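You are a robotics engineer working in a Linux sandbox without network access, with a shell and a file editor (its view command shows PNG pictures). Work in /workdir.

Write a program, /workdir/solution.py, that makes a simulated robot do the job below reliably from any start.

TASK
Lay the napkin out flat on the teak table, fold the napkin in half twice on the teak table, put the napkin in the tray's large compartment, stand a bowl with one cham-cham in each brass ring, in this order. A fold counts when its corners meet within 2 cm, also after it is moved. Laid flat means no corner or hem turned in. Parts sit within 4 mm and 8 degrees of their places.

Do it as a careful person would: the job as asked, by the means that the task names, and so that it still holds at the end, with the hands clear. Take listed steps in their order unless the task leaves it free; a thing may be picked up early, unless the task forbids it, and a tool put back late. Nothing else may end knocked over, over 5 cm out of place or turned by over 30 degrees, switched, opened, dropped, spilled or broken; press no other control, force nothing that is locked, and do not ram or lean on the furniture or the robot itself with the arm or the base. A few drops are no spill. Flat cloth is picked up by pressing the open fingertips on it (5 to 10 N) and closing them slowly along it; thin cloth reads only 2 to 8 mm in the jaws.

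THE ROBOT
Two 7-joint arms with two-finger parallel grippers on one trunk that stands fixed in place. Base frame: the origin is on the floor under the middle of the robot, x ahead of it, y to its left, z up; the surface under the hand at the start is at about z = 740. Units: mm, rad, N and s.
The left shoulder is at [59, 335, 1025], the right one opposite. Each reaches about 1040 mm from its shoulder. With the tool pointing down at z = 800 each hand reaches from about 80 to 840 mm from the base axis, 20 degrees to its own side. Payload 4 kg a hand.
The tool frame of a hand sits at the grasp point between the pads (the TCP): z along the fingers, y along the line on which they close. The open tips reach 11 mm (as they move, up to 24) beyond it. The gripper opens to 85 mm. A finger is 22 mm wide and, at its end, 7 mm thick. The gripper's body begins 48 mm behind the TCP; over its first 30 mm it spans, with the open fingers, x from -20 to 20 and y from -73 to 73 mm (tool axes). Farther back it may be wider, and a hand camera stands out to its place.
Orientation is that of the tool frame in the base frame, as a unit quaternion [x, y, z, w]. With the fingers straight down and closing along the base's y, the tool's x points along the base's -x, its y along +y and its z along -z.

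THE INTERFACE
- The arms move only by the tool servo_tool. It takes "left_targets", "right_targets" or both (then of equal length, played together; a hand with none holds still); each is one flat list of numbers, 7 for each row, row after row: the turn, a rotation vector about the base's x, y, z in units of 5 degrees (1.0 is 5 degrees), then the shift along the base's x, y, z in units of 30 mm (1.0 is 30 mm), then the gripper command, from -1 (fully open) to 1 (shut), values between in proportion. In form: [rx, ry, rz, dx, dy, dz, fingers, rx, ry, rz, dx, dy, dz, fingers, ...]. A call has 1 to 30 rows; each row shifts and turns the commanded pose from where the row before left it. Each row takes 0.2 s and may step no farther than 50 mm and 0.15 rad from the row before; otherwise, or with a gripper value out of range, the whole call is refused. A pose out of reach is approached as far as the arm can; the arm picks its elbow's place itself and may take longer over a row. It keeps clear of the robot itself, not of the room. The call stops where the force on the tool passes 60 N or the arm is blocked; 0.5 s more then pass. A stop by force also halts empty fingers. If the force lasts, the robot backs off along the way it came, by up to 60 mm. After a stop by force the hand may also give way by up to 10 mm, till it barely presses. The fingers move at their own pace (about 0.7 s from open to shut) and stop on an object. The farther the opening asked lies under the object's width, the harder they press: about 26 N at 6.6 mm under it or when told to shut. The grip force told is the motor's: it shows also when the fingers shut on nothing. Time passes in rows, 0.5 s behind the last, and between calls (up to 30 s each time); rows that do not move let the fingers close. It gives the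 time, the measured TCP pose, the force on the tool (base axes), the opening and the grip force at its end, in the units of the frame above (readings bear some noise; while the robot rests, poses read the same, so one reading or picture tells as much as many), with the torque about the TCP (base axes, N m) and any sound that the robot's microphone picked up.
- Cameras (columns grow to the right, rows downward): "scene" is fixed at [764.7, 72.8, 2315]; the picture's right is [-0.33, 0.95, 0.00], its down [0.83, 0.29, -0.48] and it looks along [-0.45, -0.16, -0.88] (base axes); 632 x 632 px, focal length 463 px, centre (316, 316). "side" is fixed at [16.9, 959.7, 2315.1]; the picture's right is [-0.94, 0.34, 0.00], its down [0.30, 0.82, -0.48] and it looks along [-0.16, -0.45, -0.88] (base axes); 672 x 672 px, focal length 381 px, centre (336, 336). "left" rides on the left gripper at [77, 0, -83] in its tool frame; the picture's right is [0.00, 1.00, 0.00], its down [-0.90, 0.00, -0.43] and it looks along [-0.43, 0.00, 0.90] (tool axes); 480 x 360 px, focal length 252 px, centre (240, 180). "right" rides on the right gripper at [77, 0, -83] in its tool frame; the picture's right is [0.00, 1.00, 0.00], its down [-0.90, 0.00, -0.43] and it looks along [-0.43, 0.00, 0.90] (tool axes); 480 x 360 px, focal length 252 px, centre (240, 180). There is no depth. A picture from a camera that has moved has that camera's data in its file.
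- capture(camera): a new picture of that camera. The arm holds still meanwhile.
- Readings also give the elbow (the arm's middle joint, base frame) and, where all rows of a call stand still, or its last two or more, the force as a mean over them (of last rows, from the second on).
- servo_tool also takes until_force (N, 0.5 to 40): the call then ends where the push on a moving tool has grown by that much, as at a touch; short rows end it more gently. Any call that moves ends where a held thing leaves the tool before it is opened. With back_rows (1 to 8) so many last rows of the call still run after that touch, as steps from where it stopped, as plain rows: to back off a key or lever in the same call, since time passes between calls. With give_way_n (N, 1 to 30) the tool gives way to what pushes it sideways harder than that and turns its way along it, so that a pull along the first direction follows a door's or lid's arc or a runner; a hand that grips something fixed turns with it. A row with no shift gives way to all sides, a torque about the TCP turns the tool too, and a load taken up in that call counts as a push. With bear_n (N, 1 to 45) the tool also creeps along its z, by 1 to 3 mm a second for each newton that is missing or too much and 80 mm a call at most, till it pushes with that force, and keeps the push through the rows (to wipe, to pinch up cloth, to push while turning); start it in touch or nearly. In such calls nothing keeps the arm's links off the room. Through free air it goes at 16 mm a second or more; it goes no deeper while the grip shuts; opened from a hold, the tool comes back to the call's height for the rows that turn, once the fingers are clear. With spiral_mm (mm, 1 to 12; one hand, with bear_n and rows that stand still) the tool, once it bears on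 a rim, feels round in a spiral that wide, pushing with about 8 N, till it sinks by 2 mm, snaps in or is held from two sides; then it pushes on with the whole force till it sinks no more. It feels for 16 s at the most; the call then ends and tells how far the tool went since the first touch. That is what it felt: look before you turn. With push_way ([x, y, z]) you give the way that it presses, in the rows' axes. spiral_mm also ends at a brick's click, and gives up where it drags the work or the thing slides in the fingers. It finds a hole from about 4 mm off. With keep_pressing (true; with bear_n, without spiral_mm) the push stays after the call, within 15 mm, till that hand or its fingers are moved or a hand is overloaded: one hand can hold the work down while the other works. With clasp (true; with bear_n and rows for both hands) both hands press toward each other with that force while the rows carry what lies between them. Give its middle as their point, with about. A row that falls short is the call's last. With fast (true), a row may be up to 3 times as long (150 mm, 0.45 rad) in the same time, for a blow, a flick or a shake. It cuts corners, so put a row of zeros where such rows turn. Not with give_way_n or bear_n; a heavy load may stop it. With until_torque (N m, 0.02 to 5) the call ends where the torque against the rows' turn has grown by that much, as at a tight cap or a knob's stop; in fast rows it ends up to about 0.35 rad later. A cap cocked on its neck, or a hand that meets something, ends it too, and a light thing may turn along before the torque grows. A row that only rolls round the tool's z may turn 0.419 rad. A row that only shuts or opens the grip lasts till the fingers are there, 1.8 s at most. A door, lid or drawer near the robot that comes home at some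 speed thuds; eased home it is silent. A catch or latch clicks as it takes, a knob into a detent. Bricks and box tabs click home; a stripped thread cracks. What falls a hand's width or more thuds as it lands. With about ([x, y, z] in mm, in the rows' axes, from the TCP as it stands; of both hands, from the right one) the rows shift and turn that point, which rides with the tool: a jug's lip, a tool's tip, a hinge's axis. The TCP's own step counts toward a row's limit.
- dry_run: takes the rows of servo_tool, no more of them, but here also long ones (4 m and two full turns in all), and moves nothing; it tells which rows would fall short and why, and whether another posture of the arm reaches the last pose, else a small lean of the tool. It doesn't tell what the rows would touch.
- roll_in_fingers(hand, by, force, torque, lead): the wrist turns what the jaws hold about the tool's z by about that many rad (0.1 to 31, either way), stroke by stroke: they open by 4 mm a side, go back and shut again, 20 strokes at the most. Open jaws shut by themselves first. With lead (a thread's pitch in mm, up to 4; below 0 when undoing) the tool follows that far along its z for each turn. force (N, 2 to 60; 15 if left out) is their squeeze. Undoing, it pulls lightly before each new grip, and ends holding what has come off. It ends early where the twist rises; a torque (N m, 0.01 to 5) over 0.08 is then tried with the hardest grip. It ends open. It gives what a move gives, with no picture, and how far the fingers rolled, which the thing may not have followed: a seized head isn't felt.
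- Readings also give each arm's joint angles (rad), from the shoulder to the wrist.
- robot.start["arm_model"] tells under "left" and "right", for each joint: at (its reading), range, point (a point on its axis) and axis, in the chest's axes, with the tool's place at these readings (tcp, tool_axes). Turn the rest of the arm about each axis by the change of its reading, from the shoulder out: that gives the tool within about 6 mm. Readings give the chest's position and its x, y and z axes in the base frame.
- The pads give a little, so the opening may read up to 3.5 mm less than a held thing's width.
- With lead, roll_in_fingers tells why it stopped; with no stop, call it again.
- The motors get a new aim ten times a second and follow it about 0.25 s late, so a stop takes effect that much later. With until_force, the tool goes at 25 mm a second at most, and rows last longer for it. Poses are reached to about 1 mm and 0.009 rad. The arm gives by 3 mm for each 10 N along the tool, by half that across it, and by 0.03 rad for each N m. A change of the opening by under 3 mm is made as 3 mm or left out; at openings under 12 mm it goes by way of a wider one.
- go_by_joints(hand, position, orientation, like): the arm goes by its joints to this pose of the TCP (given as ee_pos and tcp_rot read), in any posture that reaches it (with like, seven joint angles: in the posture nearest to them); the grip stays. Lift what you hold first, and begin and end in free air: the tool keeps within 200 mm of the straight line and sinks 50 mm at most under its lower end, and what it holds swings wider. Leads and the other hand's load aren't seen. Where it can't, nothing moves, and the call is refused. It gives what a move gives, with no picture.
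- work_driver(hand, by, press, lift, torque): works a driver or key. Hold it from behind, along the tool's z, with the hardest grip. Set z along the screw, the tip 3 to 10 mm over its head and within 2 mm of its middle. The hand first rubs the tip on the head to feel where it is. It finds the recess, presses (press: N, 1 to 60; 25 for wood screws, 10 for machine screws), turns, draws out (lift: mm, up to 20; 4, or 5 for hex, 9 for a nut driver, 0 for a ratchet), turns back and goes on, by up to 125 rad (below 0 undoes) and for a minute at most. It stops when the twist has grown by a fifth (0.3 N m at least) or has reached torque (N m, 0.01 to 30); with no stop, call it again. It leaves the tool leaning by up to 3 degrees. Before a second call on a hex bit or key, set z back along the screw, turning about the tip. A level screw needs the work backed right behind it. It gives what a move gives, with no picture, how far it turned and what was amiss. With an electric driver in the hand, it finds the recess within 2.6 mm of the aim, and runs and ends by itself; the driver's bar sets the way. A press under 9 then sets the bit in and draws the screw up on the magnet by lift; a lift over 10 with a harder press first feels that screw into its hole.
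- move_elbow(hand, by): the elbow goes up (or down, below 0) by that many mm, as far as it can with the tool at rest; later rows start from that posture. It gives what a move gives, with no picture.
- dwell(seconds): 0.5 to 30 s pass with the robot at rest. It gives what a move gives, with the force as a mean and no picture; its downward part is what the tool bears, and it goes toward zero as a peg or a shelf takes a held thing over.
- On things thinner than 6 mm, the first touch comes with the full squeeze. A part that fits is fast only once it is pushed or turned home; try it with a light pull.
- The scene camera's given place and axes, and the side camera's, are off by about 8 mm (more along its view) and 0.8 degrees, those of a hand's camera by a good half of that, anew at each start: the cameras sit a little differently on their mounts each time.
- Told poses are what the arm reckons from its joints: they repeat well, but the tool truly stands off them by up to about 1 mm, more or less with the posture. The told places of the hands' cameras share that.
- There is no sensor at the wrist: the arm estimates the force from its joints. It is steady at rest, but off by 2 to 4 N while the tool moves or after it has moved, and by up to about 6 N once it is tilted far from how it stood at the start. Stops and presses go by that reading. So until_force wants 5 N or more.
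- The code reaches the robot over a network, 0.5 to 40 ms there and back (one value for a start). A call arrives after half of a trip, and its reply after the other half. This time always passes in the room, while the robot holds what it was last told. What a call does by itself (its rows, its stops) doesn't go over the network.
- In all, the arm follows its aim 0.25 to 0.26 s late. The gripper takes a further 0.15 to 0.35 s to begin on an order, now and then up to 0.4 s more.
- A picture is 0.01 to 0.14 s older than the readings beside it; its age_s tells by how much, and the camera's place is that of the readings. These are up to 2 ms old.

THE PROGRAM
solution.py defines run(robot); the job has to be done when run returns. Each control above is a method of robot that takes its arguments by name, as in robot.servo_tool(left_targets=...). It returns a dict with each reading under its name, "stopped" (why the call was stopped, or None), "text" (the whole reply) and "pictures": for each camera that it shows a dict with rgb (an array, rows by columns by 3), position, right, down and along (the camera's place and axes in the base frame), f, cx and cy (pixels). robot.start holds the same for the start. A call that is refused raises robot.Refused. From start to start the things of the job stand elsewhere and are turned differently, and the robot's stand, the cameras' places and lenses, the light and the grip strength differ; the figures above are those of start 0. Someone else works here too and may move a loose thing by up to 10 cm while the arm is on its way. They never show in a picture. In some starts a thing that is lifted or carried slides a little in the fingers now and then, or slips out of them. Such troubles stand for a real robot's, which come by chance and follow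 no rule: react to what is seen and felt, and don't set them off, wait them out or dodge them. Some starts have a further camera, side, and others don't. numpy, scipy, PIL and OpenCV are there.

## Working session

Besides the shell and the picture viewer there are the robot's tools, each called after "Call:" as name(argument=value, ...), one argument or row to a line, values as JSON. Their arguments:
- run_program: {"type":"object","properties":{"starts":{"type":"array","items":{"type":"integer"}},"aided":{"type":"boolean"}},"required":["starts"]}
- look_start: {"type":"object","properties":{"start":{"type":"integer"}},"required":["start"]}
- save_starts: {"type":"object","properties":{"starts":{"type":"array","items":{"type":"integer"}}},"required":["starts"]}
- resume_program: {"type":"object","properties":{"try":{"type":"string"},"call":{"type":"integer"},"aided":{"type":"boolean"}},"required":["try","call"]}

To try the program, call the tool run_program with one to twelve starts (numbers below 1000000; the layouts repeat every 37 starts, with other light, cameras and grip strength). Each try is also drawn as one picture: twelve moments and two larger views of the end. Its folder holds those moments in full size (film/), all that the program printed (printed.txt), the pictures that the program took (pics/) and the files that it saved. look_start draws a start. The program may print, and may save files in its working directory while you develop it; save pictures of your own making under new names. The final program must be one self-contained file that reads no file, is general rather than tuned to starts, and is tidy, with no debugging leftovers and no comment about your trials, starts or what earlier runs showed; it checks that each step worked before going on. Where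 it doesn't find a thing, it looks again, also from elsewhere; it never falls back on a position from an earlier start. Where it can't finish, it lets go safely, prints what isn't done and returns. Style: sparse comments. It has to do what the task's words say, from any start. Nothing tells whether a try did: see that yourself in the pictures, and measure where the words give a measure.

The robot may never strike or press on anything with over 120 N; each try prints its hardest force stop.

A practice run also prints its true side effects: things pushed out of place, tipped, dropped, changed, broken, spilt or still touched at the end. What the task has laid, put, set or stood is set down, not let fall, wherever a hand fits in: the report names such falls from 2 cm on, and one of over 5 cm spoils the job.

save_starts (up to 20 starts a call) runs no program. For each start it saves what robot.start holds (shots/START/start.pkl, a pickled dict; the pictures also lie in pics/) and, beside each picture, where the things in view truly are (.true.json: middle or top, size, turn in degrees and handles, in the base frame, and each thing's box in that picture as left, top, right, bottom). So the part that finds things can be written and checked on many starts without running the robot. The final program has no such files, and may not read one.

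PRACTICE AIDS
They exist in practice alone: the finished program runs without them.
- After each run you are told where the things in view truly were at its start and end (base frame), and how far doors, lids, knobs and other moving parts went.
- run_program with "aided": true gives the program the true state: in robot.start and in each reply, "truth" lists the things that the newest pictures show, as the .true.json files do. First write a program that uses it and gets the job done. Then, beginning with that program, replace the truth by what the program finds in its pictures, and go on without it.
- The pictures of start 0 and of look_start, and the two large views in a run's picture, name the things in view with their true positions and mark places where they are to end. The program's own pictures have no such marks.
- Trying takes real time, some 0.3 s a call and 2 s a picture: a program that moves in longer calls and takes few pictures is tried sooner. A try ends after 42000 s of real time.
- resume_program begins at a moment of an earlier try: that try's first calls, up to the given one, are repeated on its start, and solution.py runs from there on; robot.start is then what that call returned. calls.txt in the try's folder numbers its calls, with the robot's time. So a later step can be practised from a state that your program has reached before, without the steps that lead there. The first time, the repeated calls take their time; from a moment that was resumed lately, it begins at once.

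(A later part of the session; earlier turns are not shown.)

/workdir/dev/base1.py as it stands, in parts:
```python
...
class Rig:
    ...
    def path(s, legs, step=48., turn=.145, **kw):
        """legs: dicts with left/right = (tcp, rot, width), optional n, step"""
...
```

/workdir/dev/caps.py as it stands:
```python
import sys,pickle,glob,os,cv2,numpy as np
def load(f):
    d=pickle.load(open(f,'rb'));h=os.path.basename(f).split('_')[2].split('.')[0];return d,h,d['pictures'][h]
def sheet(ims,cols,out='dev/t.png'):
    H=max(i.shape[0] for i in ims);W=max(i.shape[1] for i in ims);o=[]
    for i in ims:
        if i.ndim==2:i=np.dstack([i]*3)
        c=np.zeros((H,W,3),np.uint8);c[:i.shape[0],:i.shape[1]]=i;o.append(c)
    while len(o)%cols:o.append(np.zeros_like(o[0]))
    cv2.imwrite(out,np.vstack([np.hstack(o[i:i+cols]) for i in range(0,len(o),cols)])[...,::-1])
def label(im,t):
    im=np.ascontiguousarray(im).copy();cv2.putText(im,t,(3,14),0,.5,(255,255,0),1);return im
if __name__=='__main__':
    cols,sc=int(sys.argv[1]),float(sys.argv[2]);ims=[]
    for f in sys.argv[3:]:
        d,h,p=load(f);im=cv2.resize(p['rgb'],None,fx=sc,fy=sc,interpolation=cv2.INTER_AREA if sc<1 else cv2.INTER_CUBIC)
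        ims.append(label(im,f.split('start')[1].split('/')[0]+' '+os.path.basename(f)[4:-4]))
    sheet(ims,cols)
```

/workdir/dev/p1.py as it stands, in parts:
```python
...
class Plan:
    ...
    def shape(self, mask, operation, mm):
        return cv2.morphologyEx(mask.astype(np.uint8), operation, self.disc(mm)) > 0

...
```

View /workdir/dev/t.png

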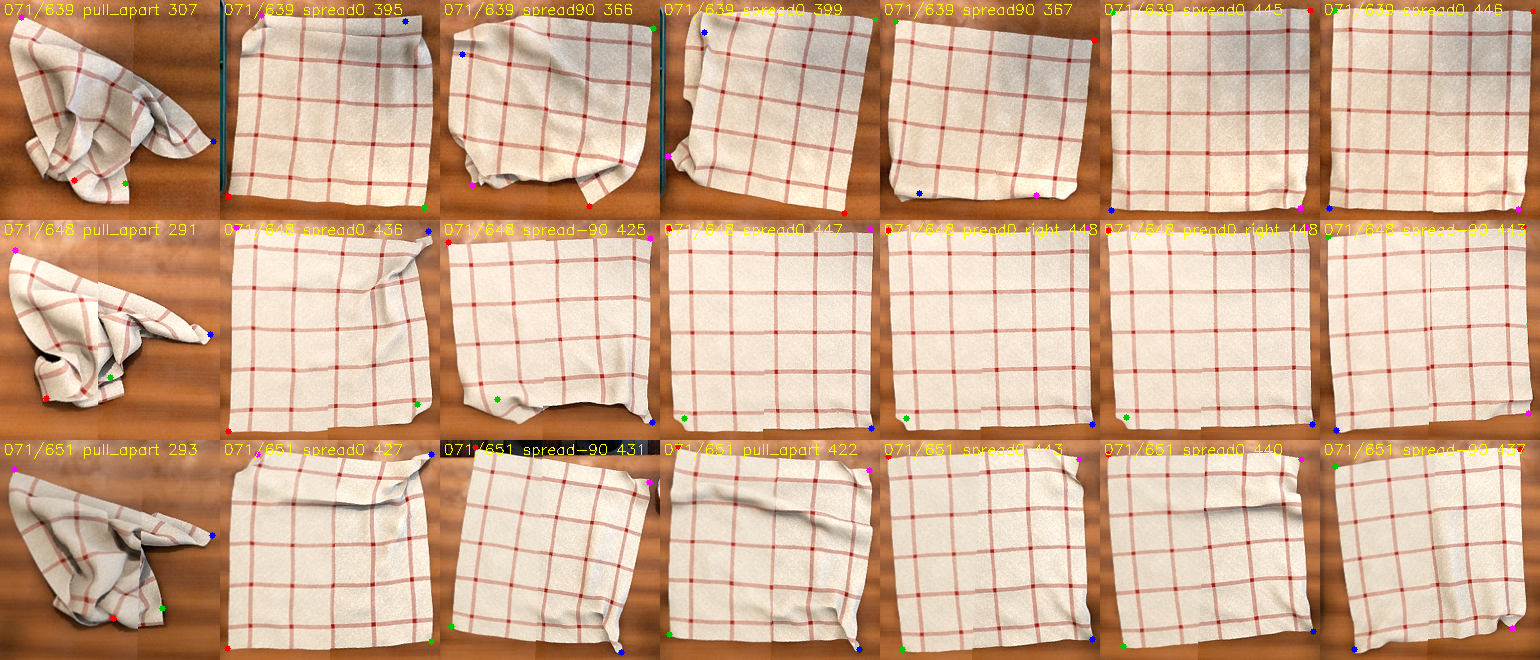

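```bash
cd /workdir; for r in runs/06[01268]_* runs/067_* runs/069_* runs/070_*; do echo == $r; grep -h 'RESULT' $r/log.txt | grep -v ' hang\| chang' | sed 's/  */ /g; s/\. / /g; s/\.\]/]/g; s/RESULT//; s/\[ /[/g' | cut -c1-130 | head -9; done
```

```text
== runs/060_start562
 shut d30 to 0 max 31 rad [201 202 215 203] tan [0 -1 -1 1] z [2 15 28 0] K [394 50] w [85.2, 3.3]
 lifted max 31 rad [151 153 165 153] tan [0 -1 -1 1] z [130 143 156 128] K [390 0] w [85.2, 3.3]
 down max 31 rad [216 217 230 218] tan [1 -0 -1 1] z [3 16 29 1] K [394 65] w [85.2, 3.3]
 released max 27 rad [214 232 240 218] tan [-5 -6 4 7] z [6 7 10 1] K [384 71] w [85.2, 70.8]
 shut d26 to 0 max 33 rad [174 194 202 172] tan [1 -0 -0 0] z [6 15 15 0] K [381 70] w [85.2, 3.3]
 lifted max 33 rad [124 144 151 121] tan [-0 -1 0 1] z [134 143 143 128] K [374 20] w [85.2, 3.3]
 down max 32 rad [188 210 216 187] tan [0 -0 -0 0] z [7 16 16 2] K [383 85] w [85.2, 3.3]
 released max 37 rad [185 208 216 182] tan [-2 -3 1 4] z [5 5 15 0] K [383 82] w [85.2, 70.8]
 stowed max 28 rad [174 176 176 165] tan [7 -16 -1 10] z [10 8 13 8] K [482 -235] w [85.2, 85.2]
== runs/061_start562
 start: max 41 rad [-11 5 -5 -12] tan [-38 -3 3 -28] z [3 1 1 1] K [380 62]
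 slid 10.4 deg: max 41 rad [-11 6 -6 -12] tan [-38 -3 3 -29] z [5 1 1 1] K [340 56] moved tan [37 41 38 36] rad [10 3 2 8]
 dressed i40 F4 w0: max 41 rad [-10 5 -5 -12] tan [-38 -3 3 -29] z [3 1 1 1] K [340 56] moved tan [37 41 38 36] rad [11 3 2 8]
== runs/062_start562
 pinched: max 320 x [114 111 136 136] y [154 168 -146 -151] z [-29 -31 -31 -31] w 2.1
 hung: max 27 x [5 -5 0 4] y [37 38 18 13] z [-197 -209 -208 -209] w 2.1
 laid: max 18 rad [-7 4 -4 -6] tan [-15 0 -0 -7] z [5 5 2 1] K [416 69]
 free: max 18 rad [-7 4 -4 -7] tan [-14 0 -0 -7] z [5 4 2 1] K [416 67]
== runs/066_start622
 start: [305, 311, 313, 313, 447, 431] top 746.0 z [1, 2, 1, 1]
 held: [316, 310, 311, 314, 451, 434] top 746.0 z [0, 1, 1, 1]
 drawn 9 mm 6 N: [313, 312, 310, 311, 449, 432] top 746.0 z [1, 2, 1, 1]
 held: [317, 319, 316, 317, 448, 450] top 744.0 z [1, 1, 1, 1]
 drawn 9 mm 6 N: [317, 317, 313, 315, 447, 446] top 746.0 z [1, 2, 1, 1]
 held: [319, 317, 312, 313, 449, 442] top 747.0 z [0, 1, 1, 1]
 drawn 12 mm 12 N: [312, 316, 312, 312, 447, 439] top 746.0 z [1, 2, 1, 1]
 fold 2: max 24 v [-16 2 -2 -16] u [15 5 -5 7] z [3 1 1 1]
 stow: max 15 v [-10 1 -1 -10] u [8 4 -4 4] z [9 6 5 5]
== runs/068_start622
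 start: max 24 v [-16 2 -2 -16] u [15 5 -5 7] z [3 1 1 1]
 dragged: max 26 v [-18 1 -1 -15] u [15 5 -5 7] z [4 1 1 1] moved v [-3 -1 0 0] u [0 0 0 0]
 wiped 5 F0.2: max 26 v [-18 1 -1 -15] u [15 5 -5 7] z [4 1 1 1] moved v [0 0 0 0] u [0 0 0 0]
 wiped 4 F-0.3: max 23 v [-15 1 -1 -15] u [14 5 -5 7] z [4 2 1 1] moved v [3 0 0 0] u [-1 0 0 0]
 wiped 3 F0.3: max 17 v [-6 2 -2 -14] u [7 5 -5 7] z [5 1 1 1] moved v [20 11 10 11] u [-11 -4 -4 -4]
 wiped 2 F0.2: max 18 v [-6 2 -2 -13] u [8 4 -4 10] z [5 1 1 1] moved v [27 27 26 27] u [-17 -19 -18 -15]
 free: max 18 v [-6 2 -2 -13] u [8 4 -4 10] z [5 1 1 1] moved v [0 0 0 0] u [0 0 0 0]
 stow: max 11 v [-6 0 -0 -10] u [3 4 -4 3] z [9 5 5 5]
 wiped 5 F1.2: max 11 v [-6 0 -0 -10] u [3 4 -4 3] z [10 5 5 5] moved v [0 0 0 0] u [0 0 0 0]
== runs/067_start622
 start: max 24 v [-16 2 -2 -16] u [15 5 -5 7] z [3 1 1 1]
 down 15 F0.7: max 24 v [-16 2 -2 -16] u [15 5 -5 7] z [3 1 1 1] moved v [0 0 0 0] u [0 0 0 0]
 wiped 15: max 24 v [-16 2 -2 -16] u [15 5 -5 7] z [3 1 1 1] moved v [0 0 0 0] u [0 0 0 0]
 down 11 F0.7: max 24 v [-16 2 -2 -16] u [15 5 -5 7] z [3 1 1 1] moved v [0 0 0 0] u [0 0 0 0]
 wiped 11: max 24 v [-16 2 -2 -16] u [15 5 -5 7] z [3 1 1 1] moved v [0 0 0 0] u [0 0 0 0]
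 down 8 F0.4: max 24 v [-16 2 -2 -16] u [15 5 -5 7] z [3 1 1 1] moved v [0 0 0 0] u [0 0 0 0]
 wiped 8: max 24 v [-16 2 -2 -16] u [15 5 -5 7] z [3 1 1 1] moved v [0 0 0 0] u [0 0 0 0]
 down 6 F0.2: max 24 v [-16 2 -2 -16] u [15 5 -5 7] z [3 1 1 1] moved v [0 0 0 0] u [0 0 0 0]
 wiped 6: max 24 v [-16 2 -2 -16] u [15 5 -5 7] z [3 1 1 1] moved v [0 0 0 0] u [0 0 0 0]
== runs/069_start622
== runs/070_start622
 start: max 36 v [-23 0 -0 -11] u [19 9 -9 -1] z [1 1 1 1]
 scooped: max 40 v [-35 -2 2 -11] u [6 8 -8 -3] z [4 1 2 1]
 laid: max 136 v [-88 -12 12 -78] u [64 28 -28 67] z [1 1 3 1]
 free: max 136 v [-109 -26 26 -103] u [-1 15 -15 7] z [1 1 3 1]
 smooth: max 167 v [-138 -24 24 -102] u [21 19 -19 18] z [1 1 3 1]
 stow: max 204 v [-196 -7 7 -111] u [-22 7 -7 11] z [5 28 3 5]
 smooth: max 198 v [-190 -7 7 -110] u [-23 8 -8 10] z [5 7 3 5]
```

```bash
cd /workdir; python3 dev/t25.py 'runs/071_*' | sed 's/\. / /g; s/\.\]/]/g; s/  */ /g; s/\[\[.*//' | grep -v '/630\|/643'; for r in runs/065_* runs/071_*; do awk -v r=$r '/> fold_second/{p=1;n=0} p&&/servo/{n++; if(n>=2&&n<=9){match($0,/servo [0-9.]+/);t=substr($0,RSTART+6,RLENGTH-6); match($0,/ [-0-9.]+ ?\] w[0-9.]+\/[0-9.]+/); s=s" | "sprintf("%.1f",t-t0) substr($0,RSTART,RLENGTH)}; match($0,/servo [0-9.]+/);t0=substr($0,RSTART+6,RLENGTH-6)} /chang|HANG|TROUBLE/{if(p){print substr(r,6,3) substr(r,15),s; exit}}' $r/log.txt | sed 's/ *\] w/ w/g' | cut -c1-200; done
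```

```text
071/633 1 second max 27 u [13 7 -7 -5] v [-16 -3 3 -5] 
071/633 1 smooth max 25 u [11 7 -7 -5] v [-13 -3 3 -6] 
071/633 1 smooth max 22 u [10 7 -7 -5] v [-11 -3 3 -6] 
071/633 1 smooth max 19 u [ 9 7 -7 -5] v [-8 -3 3 -5] 
071/633 1 stow max 24 u [ 5 6 -6 -3] v [-18 -2 2 -3] 
071/633 1 smooth max 23 u [ 5 6 -6 -3] v [-18 -3 3 -4] 
071/633 1 smooth max 21 u [ 4 6 -6 -3] v [-16 -3 3 -4] 
071/633 1 smooth max 14 u [ 2 6 -6 -4] v [-5 -1 1 1] 
071/634 2 second max 27 u [-3 -8 8 1] v [-10 6 -6 -20] 
071/634 2 smooth max 28 u [-6 -8 8 2] v [ 6 6 -6 -21] 
071/634 2 smooth max 30 u [-0 -9 9 1] v [ -1 6 -6 -23] 
071/634 2 smooth max 32 u [ 1 -8 8 1] v [ -3 6 -6 -25] 
071/634 2 stow max 109 
071/637 1 second max 26 u [-9 0 -0 -4] v [-21 4 -4 -4] 
071/637 1 smooth max 24 u [-13 0 -0 -4] v [-16 4 -4 -6] 
071/637 1 stow max 36 u [-6 -0 0 -3] v [-33 3 -3 -4] 
071/637 1 smooth max 35 u [-7 -1 1 -3] v [-32 2 -2 -4] 
071/637 1 smooth max 28 u [-9 0 0 -2] v [-27 0 0 -1] 
071/637 1 smooth max 23 u [-14 0 0 -3] v [-16 0 0 0] 
071/637 1 smooth max 23 u [-14 0 0 -3] v [-16 0 0 0] 
071/642 1 second max 28 u [14 4 -4 -5] v [-21 -0 0 -6] 
071/642 1 smooth max 26 u [13 4 -4 -4] v [-20 -0 0 -7] 
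071/642 1 smooth max 22 u [10 4 -4 -4] v [-17 0 -0 -7] 
071/642 1 smooth max 21 u [10 5 -5 -5] v [-15 0 -0 -6] 
071/642 1 stow max 25 u [ 1 3 -3 -2] v [-24 0 -0 -7] 
071/642 1 smooth max 15 u [-1 3 -3 -2] v [-13 0 -0 -7] 
071/642 1 smooth max 14 u [-2 3 -3 -3] v [-7 -1 1 -5] 
071/642 1 smooth max 22 u [-5 3 -3 -3] v [-1 -1 1 -0] 
071/646 1 second max 39 u [ 15 10 -10 -6] v [-27 -3 3 -18] 
071/646 1 smooth max 28 u [ 10 10 -10 -5] v [-16 -3 3 -18] 
071/646 1 smooth max 26 u [ 10 10 -10 -5] v [-14 -3 3 -18] 
071/646 1 smooth max 24 u [ 8 10 -10 -5] v [-12 -3 3 -18] 
071/646 1 stow max 30 u [ 9 8 -8 -4] v [-23 -2 2 -13] 
071/646 1 smooth max 30 u [ 9 9 -9 -4] v [-23 -2 2 -13] 
071/646 1 smooth max 26 u [ 8 9 -9 -3] v [-14 -2 2 -6] 
071/646 1 smooth max 31 u [ 5 9 -9 -5] v [-4 -2 2 1] 
071/653 2 second max 38 u [20 4 -4 -9] v [-24 -3 3 -2] 
071/653 2 smooth max 26 u [15 3 -3 -9] v [-13 -2 2 -3] 
071/653 2 smooth max 24 u [ 14 3 -3 -10] v [-10 -3 3 -3] 
071/653 2 smooth max 22 u [12 4 -4 -9] v [-10 -2 2 -4] 
071/653 2 stow max 44 u [20 3 -3 -9] v [-32 -2 2 1] 
071/653 2 stow max 44 u [21 3 -3 -9] v [-32 -2 2 1] 
071/657 2 second max 27 u [15 4 -4 -5] v [-17 -3 3 -10] 
071/657 2 smooth max 21 u [13 4 -4 -5] v [-10 -3 3 -11] 
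071/657 2 smooth max 17 u [11 3 -3 -5] v [ -7 -3 3 -11] 
071/657 2 smooth max 14 u [ 9 4 -4 -4] v [ -4 -3 3 -11] 
071/657 2 stow max 13 u [ 6 3 -3 -6] v [-2 -2 2 -7] 
071/657 2 stow max 13 u [ 6 3 -3 -6] v [-2 -2 2 -7] 
065593  | 1.3 -0.7 w45.1/0.0 | 1.6 3.3 w45.5/0.8 | 4.1 7.2 w2.1/31.6 | 0.9 -1. w2.1/32.0 | 1.0 -0.5 w2.1/31.3 | 6.3 -2.1 w2.1/31.2
065596  | 1.3 -3.3 w45.1/0.0 | 1.5 1.5 w45.1/0.2 | 4.4 5.2 w2.4/31.1 | 0.9 -1.9 w2.0/31.7 | 0.9 -1.5 w2.0/31.5 | 5.1 0.7 w2.0/30.9
065598  | 1.4 3.3 w47.1/0.2 | 2.0 5.3 w45.6/0.1 | 8.8 6.6 w4.3/3.2 | 1.1 6.7 w4.3/2.8 | 1.2 6.7 w4.3/2.9 | 1.1 6.8 w4.3/2.6 | 1.4 -0.8 w1.9/26.8 | 1.0 -1.1 w1.9/27.0
065601  | 1.4 -0.8 w47.1/0.0 | 2.0 5.4 w46.5/1.1 | 3.8 3.9 w1.2/36.7 | 0.9 -1.1 w1.2/36.6 | 1.0 -2. w1.2/36.4 | 5.3 -0.4 w1.2/36.9
065605  | 1.3 -2.3 w46.1/0.1 | 1.5 1. w46.1/0.2 | 8.8 3.1 w2.2/29.4 | 0.9 -2.4 w2.2/29.2 | 0.9 -1.4 w2.2/28.6 | 5.4 -2.3 w2.2/28.8
065609  | 1.3 1. w45.3/0.1 | 1.5 3.3 w45.3/0.6 | 4.3 8.4 w2.1/38.0 | 1.0 0.9 w2.1/37.6 | 0.9 1.9 w2.1/37.4 | 5.4 1.4 w2.1/37.2
065612  | 1.4 2. w45.4/0.1 | 1.6 4.5 w46.1/0.2 | 8.4 8.8 w2.9/9.1 | 0.9 -1. w2.9/9.6 | 1.0 -0.9 w2.9/8.4 | 5.5 -1. w2.9/8.5
065614  | 1.4 6.2 w45.1/0.0 | 1.5 9.4 w45.6/0.3 | 8.6 11.1 w6.7/2.4 | 1.1 11.3 w6.7/2.3 | 1.1 11.2 w6.7/3.1 | 1.1 11.2 w6.7/2.7 | 1.5 3.9 w2.5/19.0 | 0.9 3.2 w2.5/18.8
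065615  | 1.4 2. w46.4/0.0 | 1.6 5.5 w46.7/0.9 | 4.2 6.7 w2.1/22.7 | 1.0 0.7 w2.1/22.9 | 0.9 -0.3 w2.1/22.5 | 5.4 1.5 w2.1/23.5
065618  | 1.7 0.5 w46.4/0.1 | 1.5 4.9 w46.4/0.6 | 4.1 8.1 w1.9/36.1 | 0.9 -2.5 w1.9/35.6 | 0.9 -1.3 w1.9/35.6 | 5.3 0.6 w1.9/36.0
065622  | 1.3 0.8 w45.1/0.1 | 1.5 3.9 w45.1/0.2 | 8.0 7.6 w5.9/6.1 | 1.1 7.5 w5.9/6.3 | 1.1 7.5 w5.9/6.2 | 1.1 7.6 w5.9/5.5 | 1.4 -1.6 w1.7/44.1 | 0.9 -0.4 w1.7/44.0
071630  | 1.3 -1.6 w46.0/0.0 | 1.6 3.2 w46.4/0.1 | 8.6 7.4 w7.2/6.2 | 1.1 7.5 w7.2/5.6 | 1.1 5.7 w6.8/5.9 | 1.1 3.7 w6.8/5.4 | 1.5 1.2 w1.9/36.0 | 0.9 -1. w1.9/36.1
071633  | 1.7 0.8 w46.3/0.0 | 1.5 5.3 w46.3/0.2 | 8.4 8.1 w5.2/6.3 | 1.1 8.2 w5.2/5.8 | 1.1 5.7 w4.3/4.3 | 1.6 4. w2.0/32.2 | 0.9 0.5 w2.0/32.8 | 0.9 -0.2 w2.0/33.3
071634  | 2.0 0.2 w47.3/0.0 | 2.0 6.7 w45.6/0.0 | 4.4 4.8 w2.5/27.5 | 0.9 0.4 w2.5/27.3 | 0.9 0.5 w2.5/27.5 | 6.6 -0.5 w2.5/27.2
071637  | 1.3 0.2 w46.5/0.1 | 1.5 0.8 w46.5/0.1 | 3.6 4.7 w2.1/36.3 | 0.9 0.5 w2.1/36.6 | 1.0 0.2 w2.1/37.2 | 6.5 1.2 w2.1/36.7
071642  | 1.4 1.5 w46.4/0.0 | 1.5 5.5 w46.4/0.6 | 8.4 8.9 w5.2/4.7 | 1.2 8.5 w5.2/4.3 | 1.1 7.1 w5.2/4.5 | 1.1 5.1 w4.9/4.1 | 1.5 -0.6 w2.0/37.9 | 0.9 -1. w2.0/37.8
071643  | 1.8 2.6 w45.2/0.0 | 1.5 7.4 w45.6/0.4 | 9.4 8.9 w0.0/8.2 | 1.1 1.3 w0.0/7.6
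071646  | 4.4 -0.4 w45.9/0.1 | 1.6 4.2 w46.2/0.3 | 3.9 3.9 w1.9/37.7 | 1.0 -2. w1.9/37.7 | 0.9 -0.4 w1.9/37.4 | 6.6 0.1 w1.9/38.1 | 0.7 0.2 w1.9/38.3
071653  | 2.7 2.1 w46.1/0.1 | 1.5 6.7 w46.1/0.2 | 4.2 10. w2.0/35.9 | 0.9 1.3 w2.0/35.7 | 1.0 1. w2.0/35.6 | 6.5 1.6 w2.0/35.4 | 0.7 1.6 w2.0/35.5
071657  | 1.4 0. w45.1/0.0 | 1.5 6.5 w45.1/0.6 | 5.4 4.4 w2.4/27.8 | 1.0 -0.9 w1.9/27.6 | 0.9 -0.7 w1.9/27.7 | 6.9 -0.9 w1.9/27.8
```

```bash
cd /workdir; python3 - <<'EOF'
import json,glob,collections
T=collections.defaultdict(list)
for k in range(37):
    d=json.load(open(glob.glob(f'/workdir/shots/{k}/pics/*scene*.true.json')[0]));d=d if isinstance(d,list) else d['things']
    for t in d:
        if t['name']=='teak table': T[tuple(int(v) for v in (t.get('centre') or t.get('top'))[:2])].append(k)
print(sorted(T.items()))
EOF
ls shots/9/pics runs/071_start653/film | head -30
```

```text
[((483, -92), [20]), ((483, -42), [25]), ((483, 8), [3, 7, 26]), ((483, 58), [9, 33]), ((533, -242), [21, 27]), ((533, -42), [10]), ((533, 8), [34]), ((533, 58), [24, 36]), ((583, -142), [2]), ((583, -92), [8, 12]), ((583, -42), [4, 15, 32]), ((633, -142), [6]), ((633, -92), [18, 19]), ((633, -42), [0, 14, 31]), ((683, -92), [11, 30]), ((683, 8), [1, 16, 17, 28, 29, 35]), ((683, 208), [23]), ((683, 308), [13]), ((733, -142), [22])]
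runs/071_start653/film:
00_0s.png
01_28s.png
02_59s.png
03_85s.png
04_114s.png
05_147s.png
06_175s.png
07_198s.png
08_224s.png
09_263s.png
10_352s.png
11_426s.png

shots/9/pics:
000_left.json
000_left.png
000_left.true.json
000_right.json
000_right.png
000_right.true.json
000_scene.json
000_scene.png
000_scene.true.json
000_side.json
000_side.png
000_side.true.json
```

```bash
cd /workdir; python3 - <<'EOF'
import cv2,numpy as np
a=cv2.imread('shots/9/pics/000_scene.png');b=cv2.imread('shots/9/pics/000_side.png');c=cv2.imread('runs/071_start653/film/07_198s.png');print(c.shape)
a=cv2.resize(a[120:480,130:490],(620,620),interpolation=cv2.INTER_CUBIC);b=cv2.resize(b[170:470,130:430],(620,620),interpolation=cv2.INTER_CUBIC);c=cv2.resize(c,(int(620*c.shape[1]/c.shape[0]),620))
cv2.imwrite('dev/t.png',np.hstack([a,b,c]))
EOF
```

```text
(400, 640, 3)
```

View /workdir/dev/t.png

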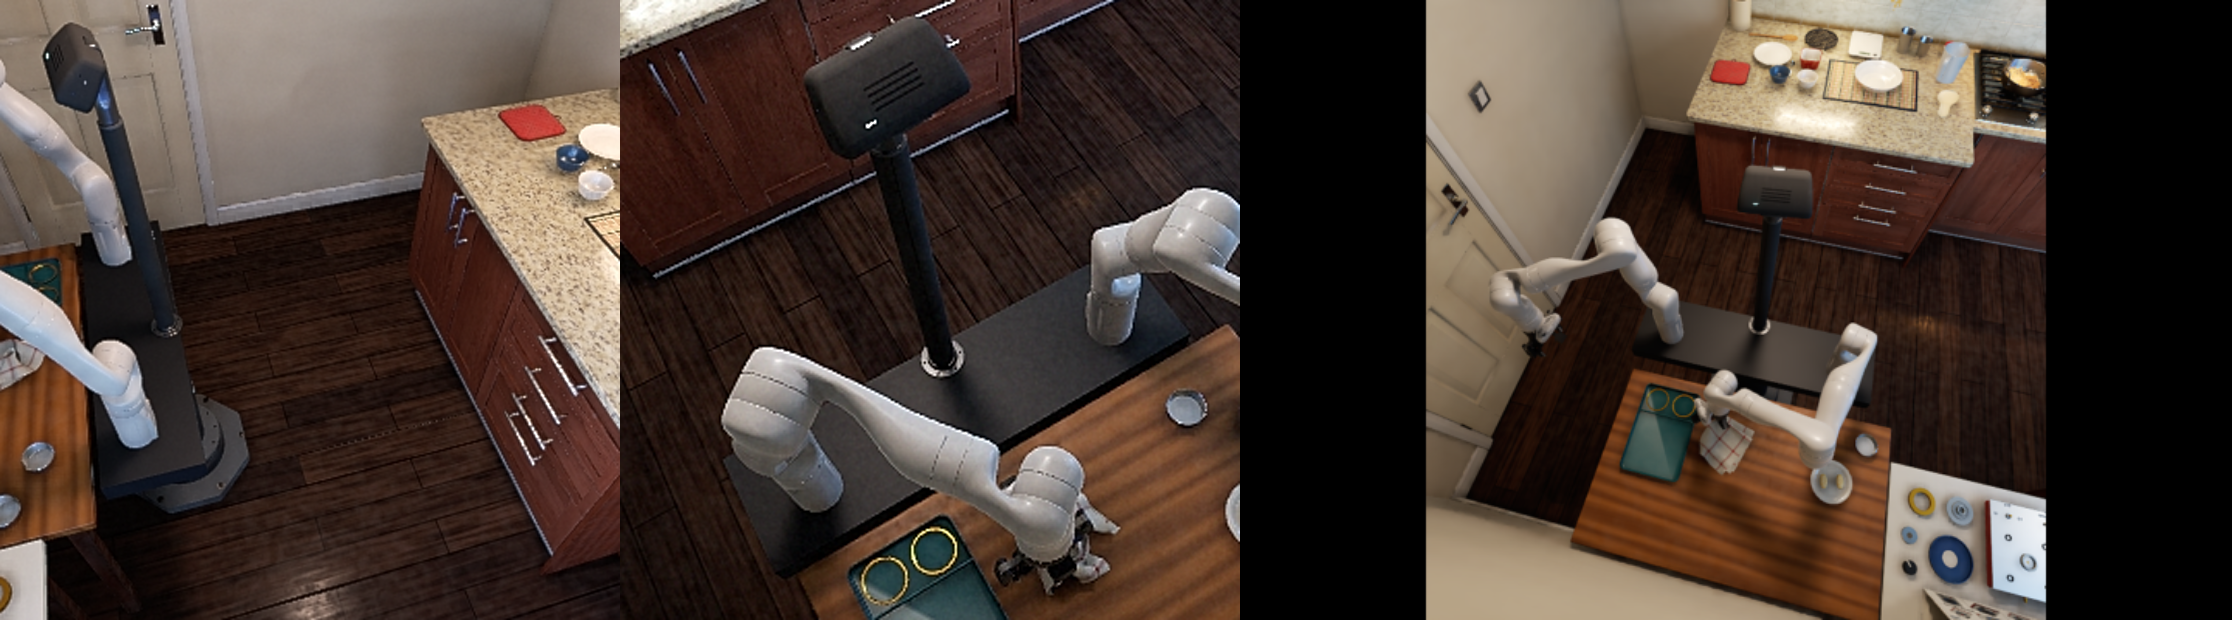

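```bash
cd /workdir; python3 - <<'EOF'
import sys,glob,pickle,cv2,numpy as np
sys.path.insert(0,'dev')
from caps import sheet,label
ims=[];size=300
for s in (630,637,643,653,657):
    fs=sorted(glob.glob(f'runs/071_start{s}/cloth_*.pkl'))[-5:]
    for f in fs:
        d=pickle.load(open(f,'rb'))
        im=d['rgb'].astype('f');im=np.ascontiguousarray((255*np.clip(im/np.percentile(im,99),0,1)**.9).astype('u1'))
        lo,hi=d['outline'].min(0),d['outline'].max(0);c=(lo+hi)/2-d['origin'];h=200;k=size/(2*h)
        im=cv2.warpAffine(im,np.array([[k,0,size/2-k*c[1]],[0,k,size/2-k*c[0]]]),(size,size),flags=cv2.INTER_CUBIC)
        px=lambda p:tuple(int(round(v)) for v in ((np.array(p[:2])-d['origin']-c)*k+size/2)[::-1])
        for i,p in enumerate(d['truth'][0]['own_corners']): cv2.circle(im,px(p),3,[(255,0,0),(0,200,0),(0,0,255),(255,0,255)][i],-1)
        ims.append(label(im,f'{s} '+d['after'][-12:]))
sheet(ims,5)
EOF
for s in 630 637 643 653 657; do echo $s $(awk '/> toss/{p=1} p&&/TROUBLE|> toss|> spread/{print} /> pinch/{n=0} p&&/servo/{n++; if(n==5){match($0,/w[0-9.]+\/[0-9.]+/); print substr($0,RSTART,RLENGTH)}}' runs/071_start$s/log.txt | cut -c1-30); done
```

```text
630 > toss w2.7/7.3 > spread {'left': array([458.5 w1.9/33.1 > toss w1.9/39.1
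637 > toss w7.2/6.7 > toss w2.1/26.1 > spread {'left': array([485. w6.3/8.1
643 > toss w2.0/24.3 > spread {'left': array([404.7 w9.0/9.2 > toss w3.1/20.6
653 > toss w2.4/11.3 > toss w2.0/29.9
657 > toss w4.1/27.7 > toss w1.9/27.5
```

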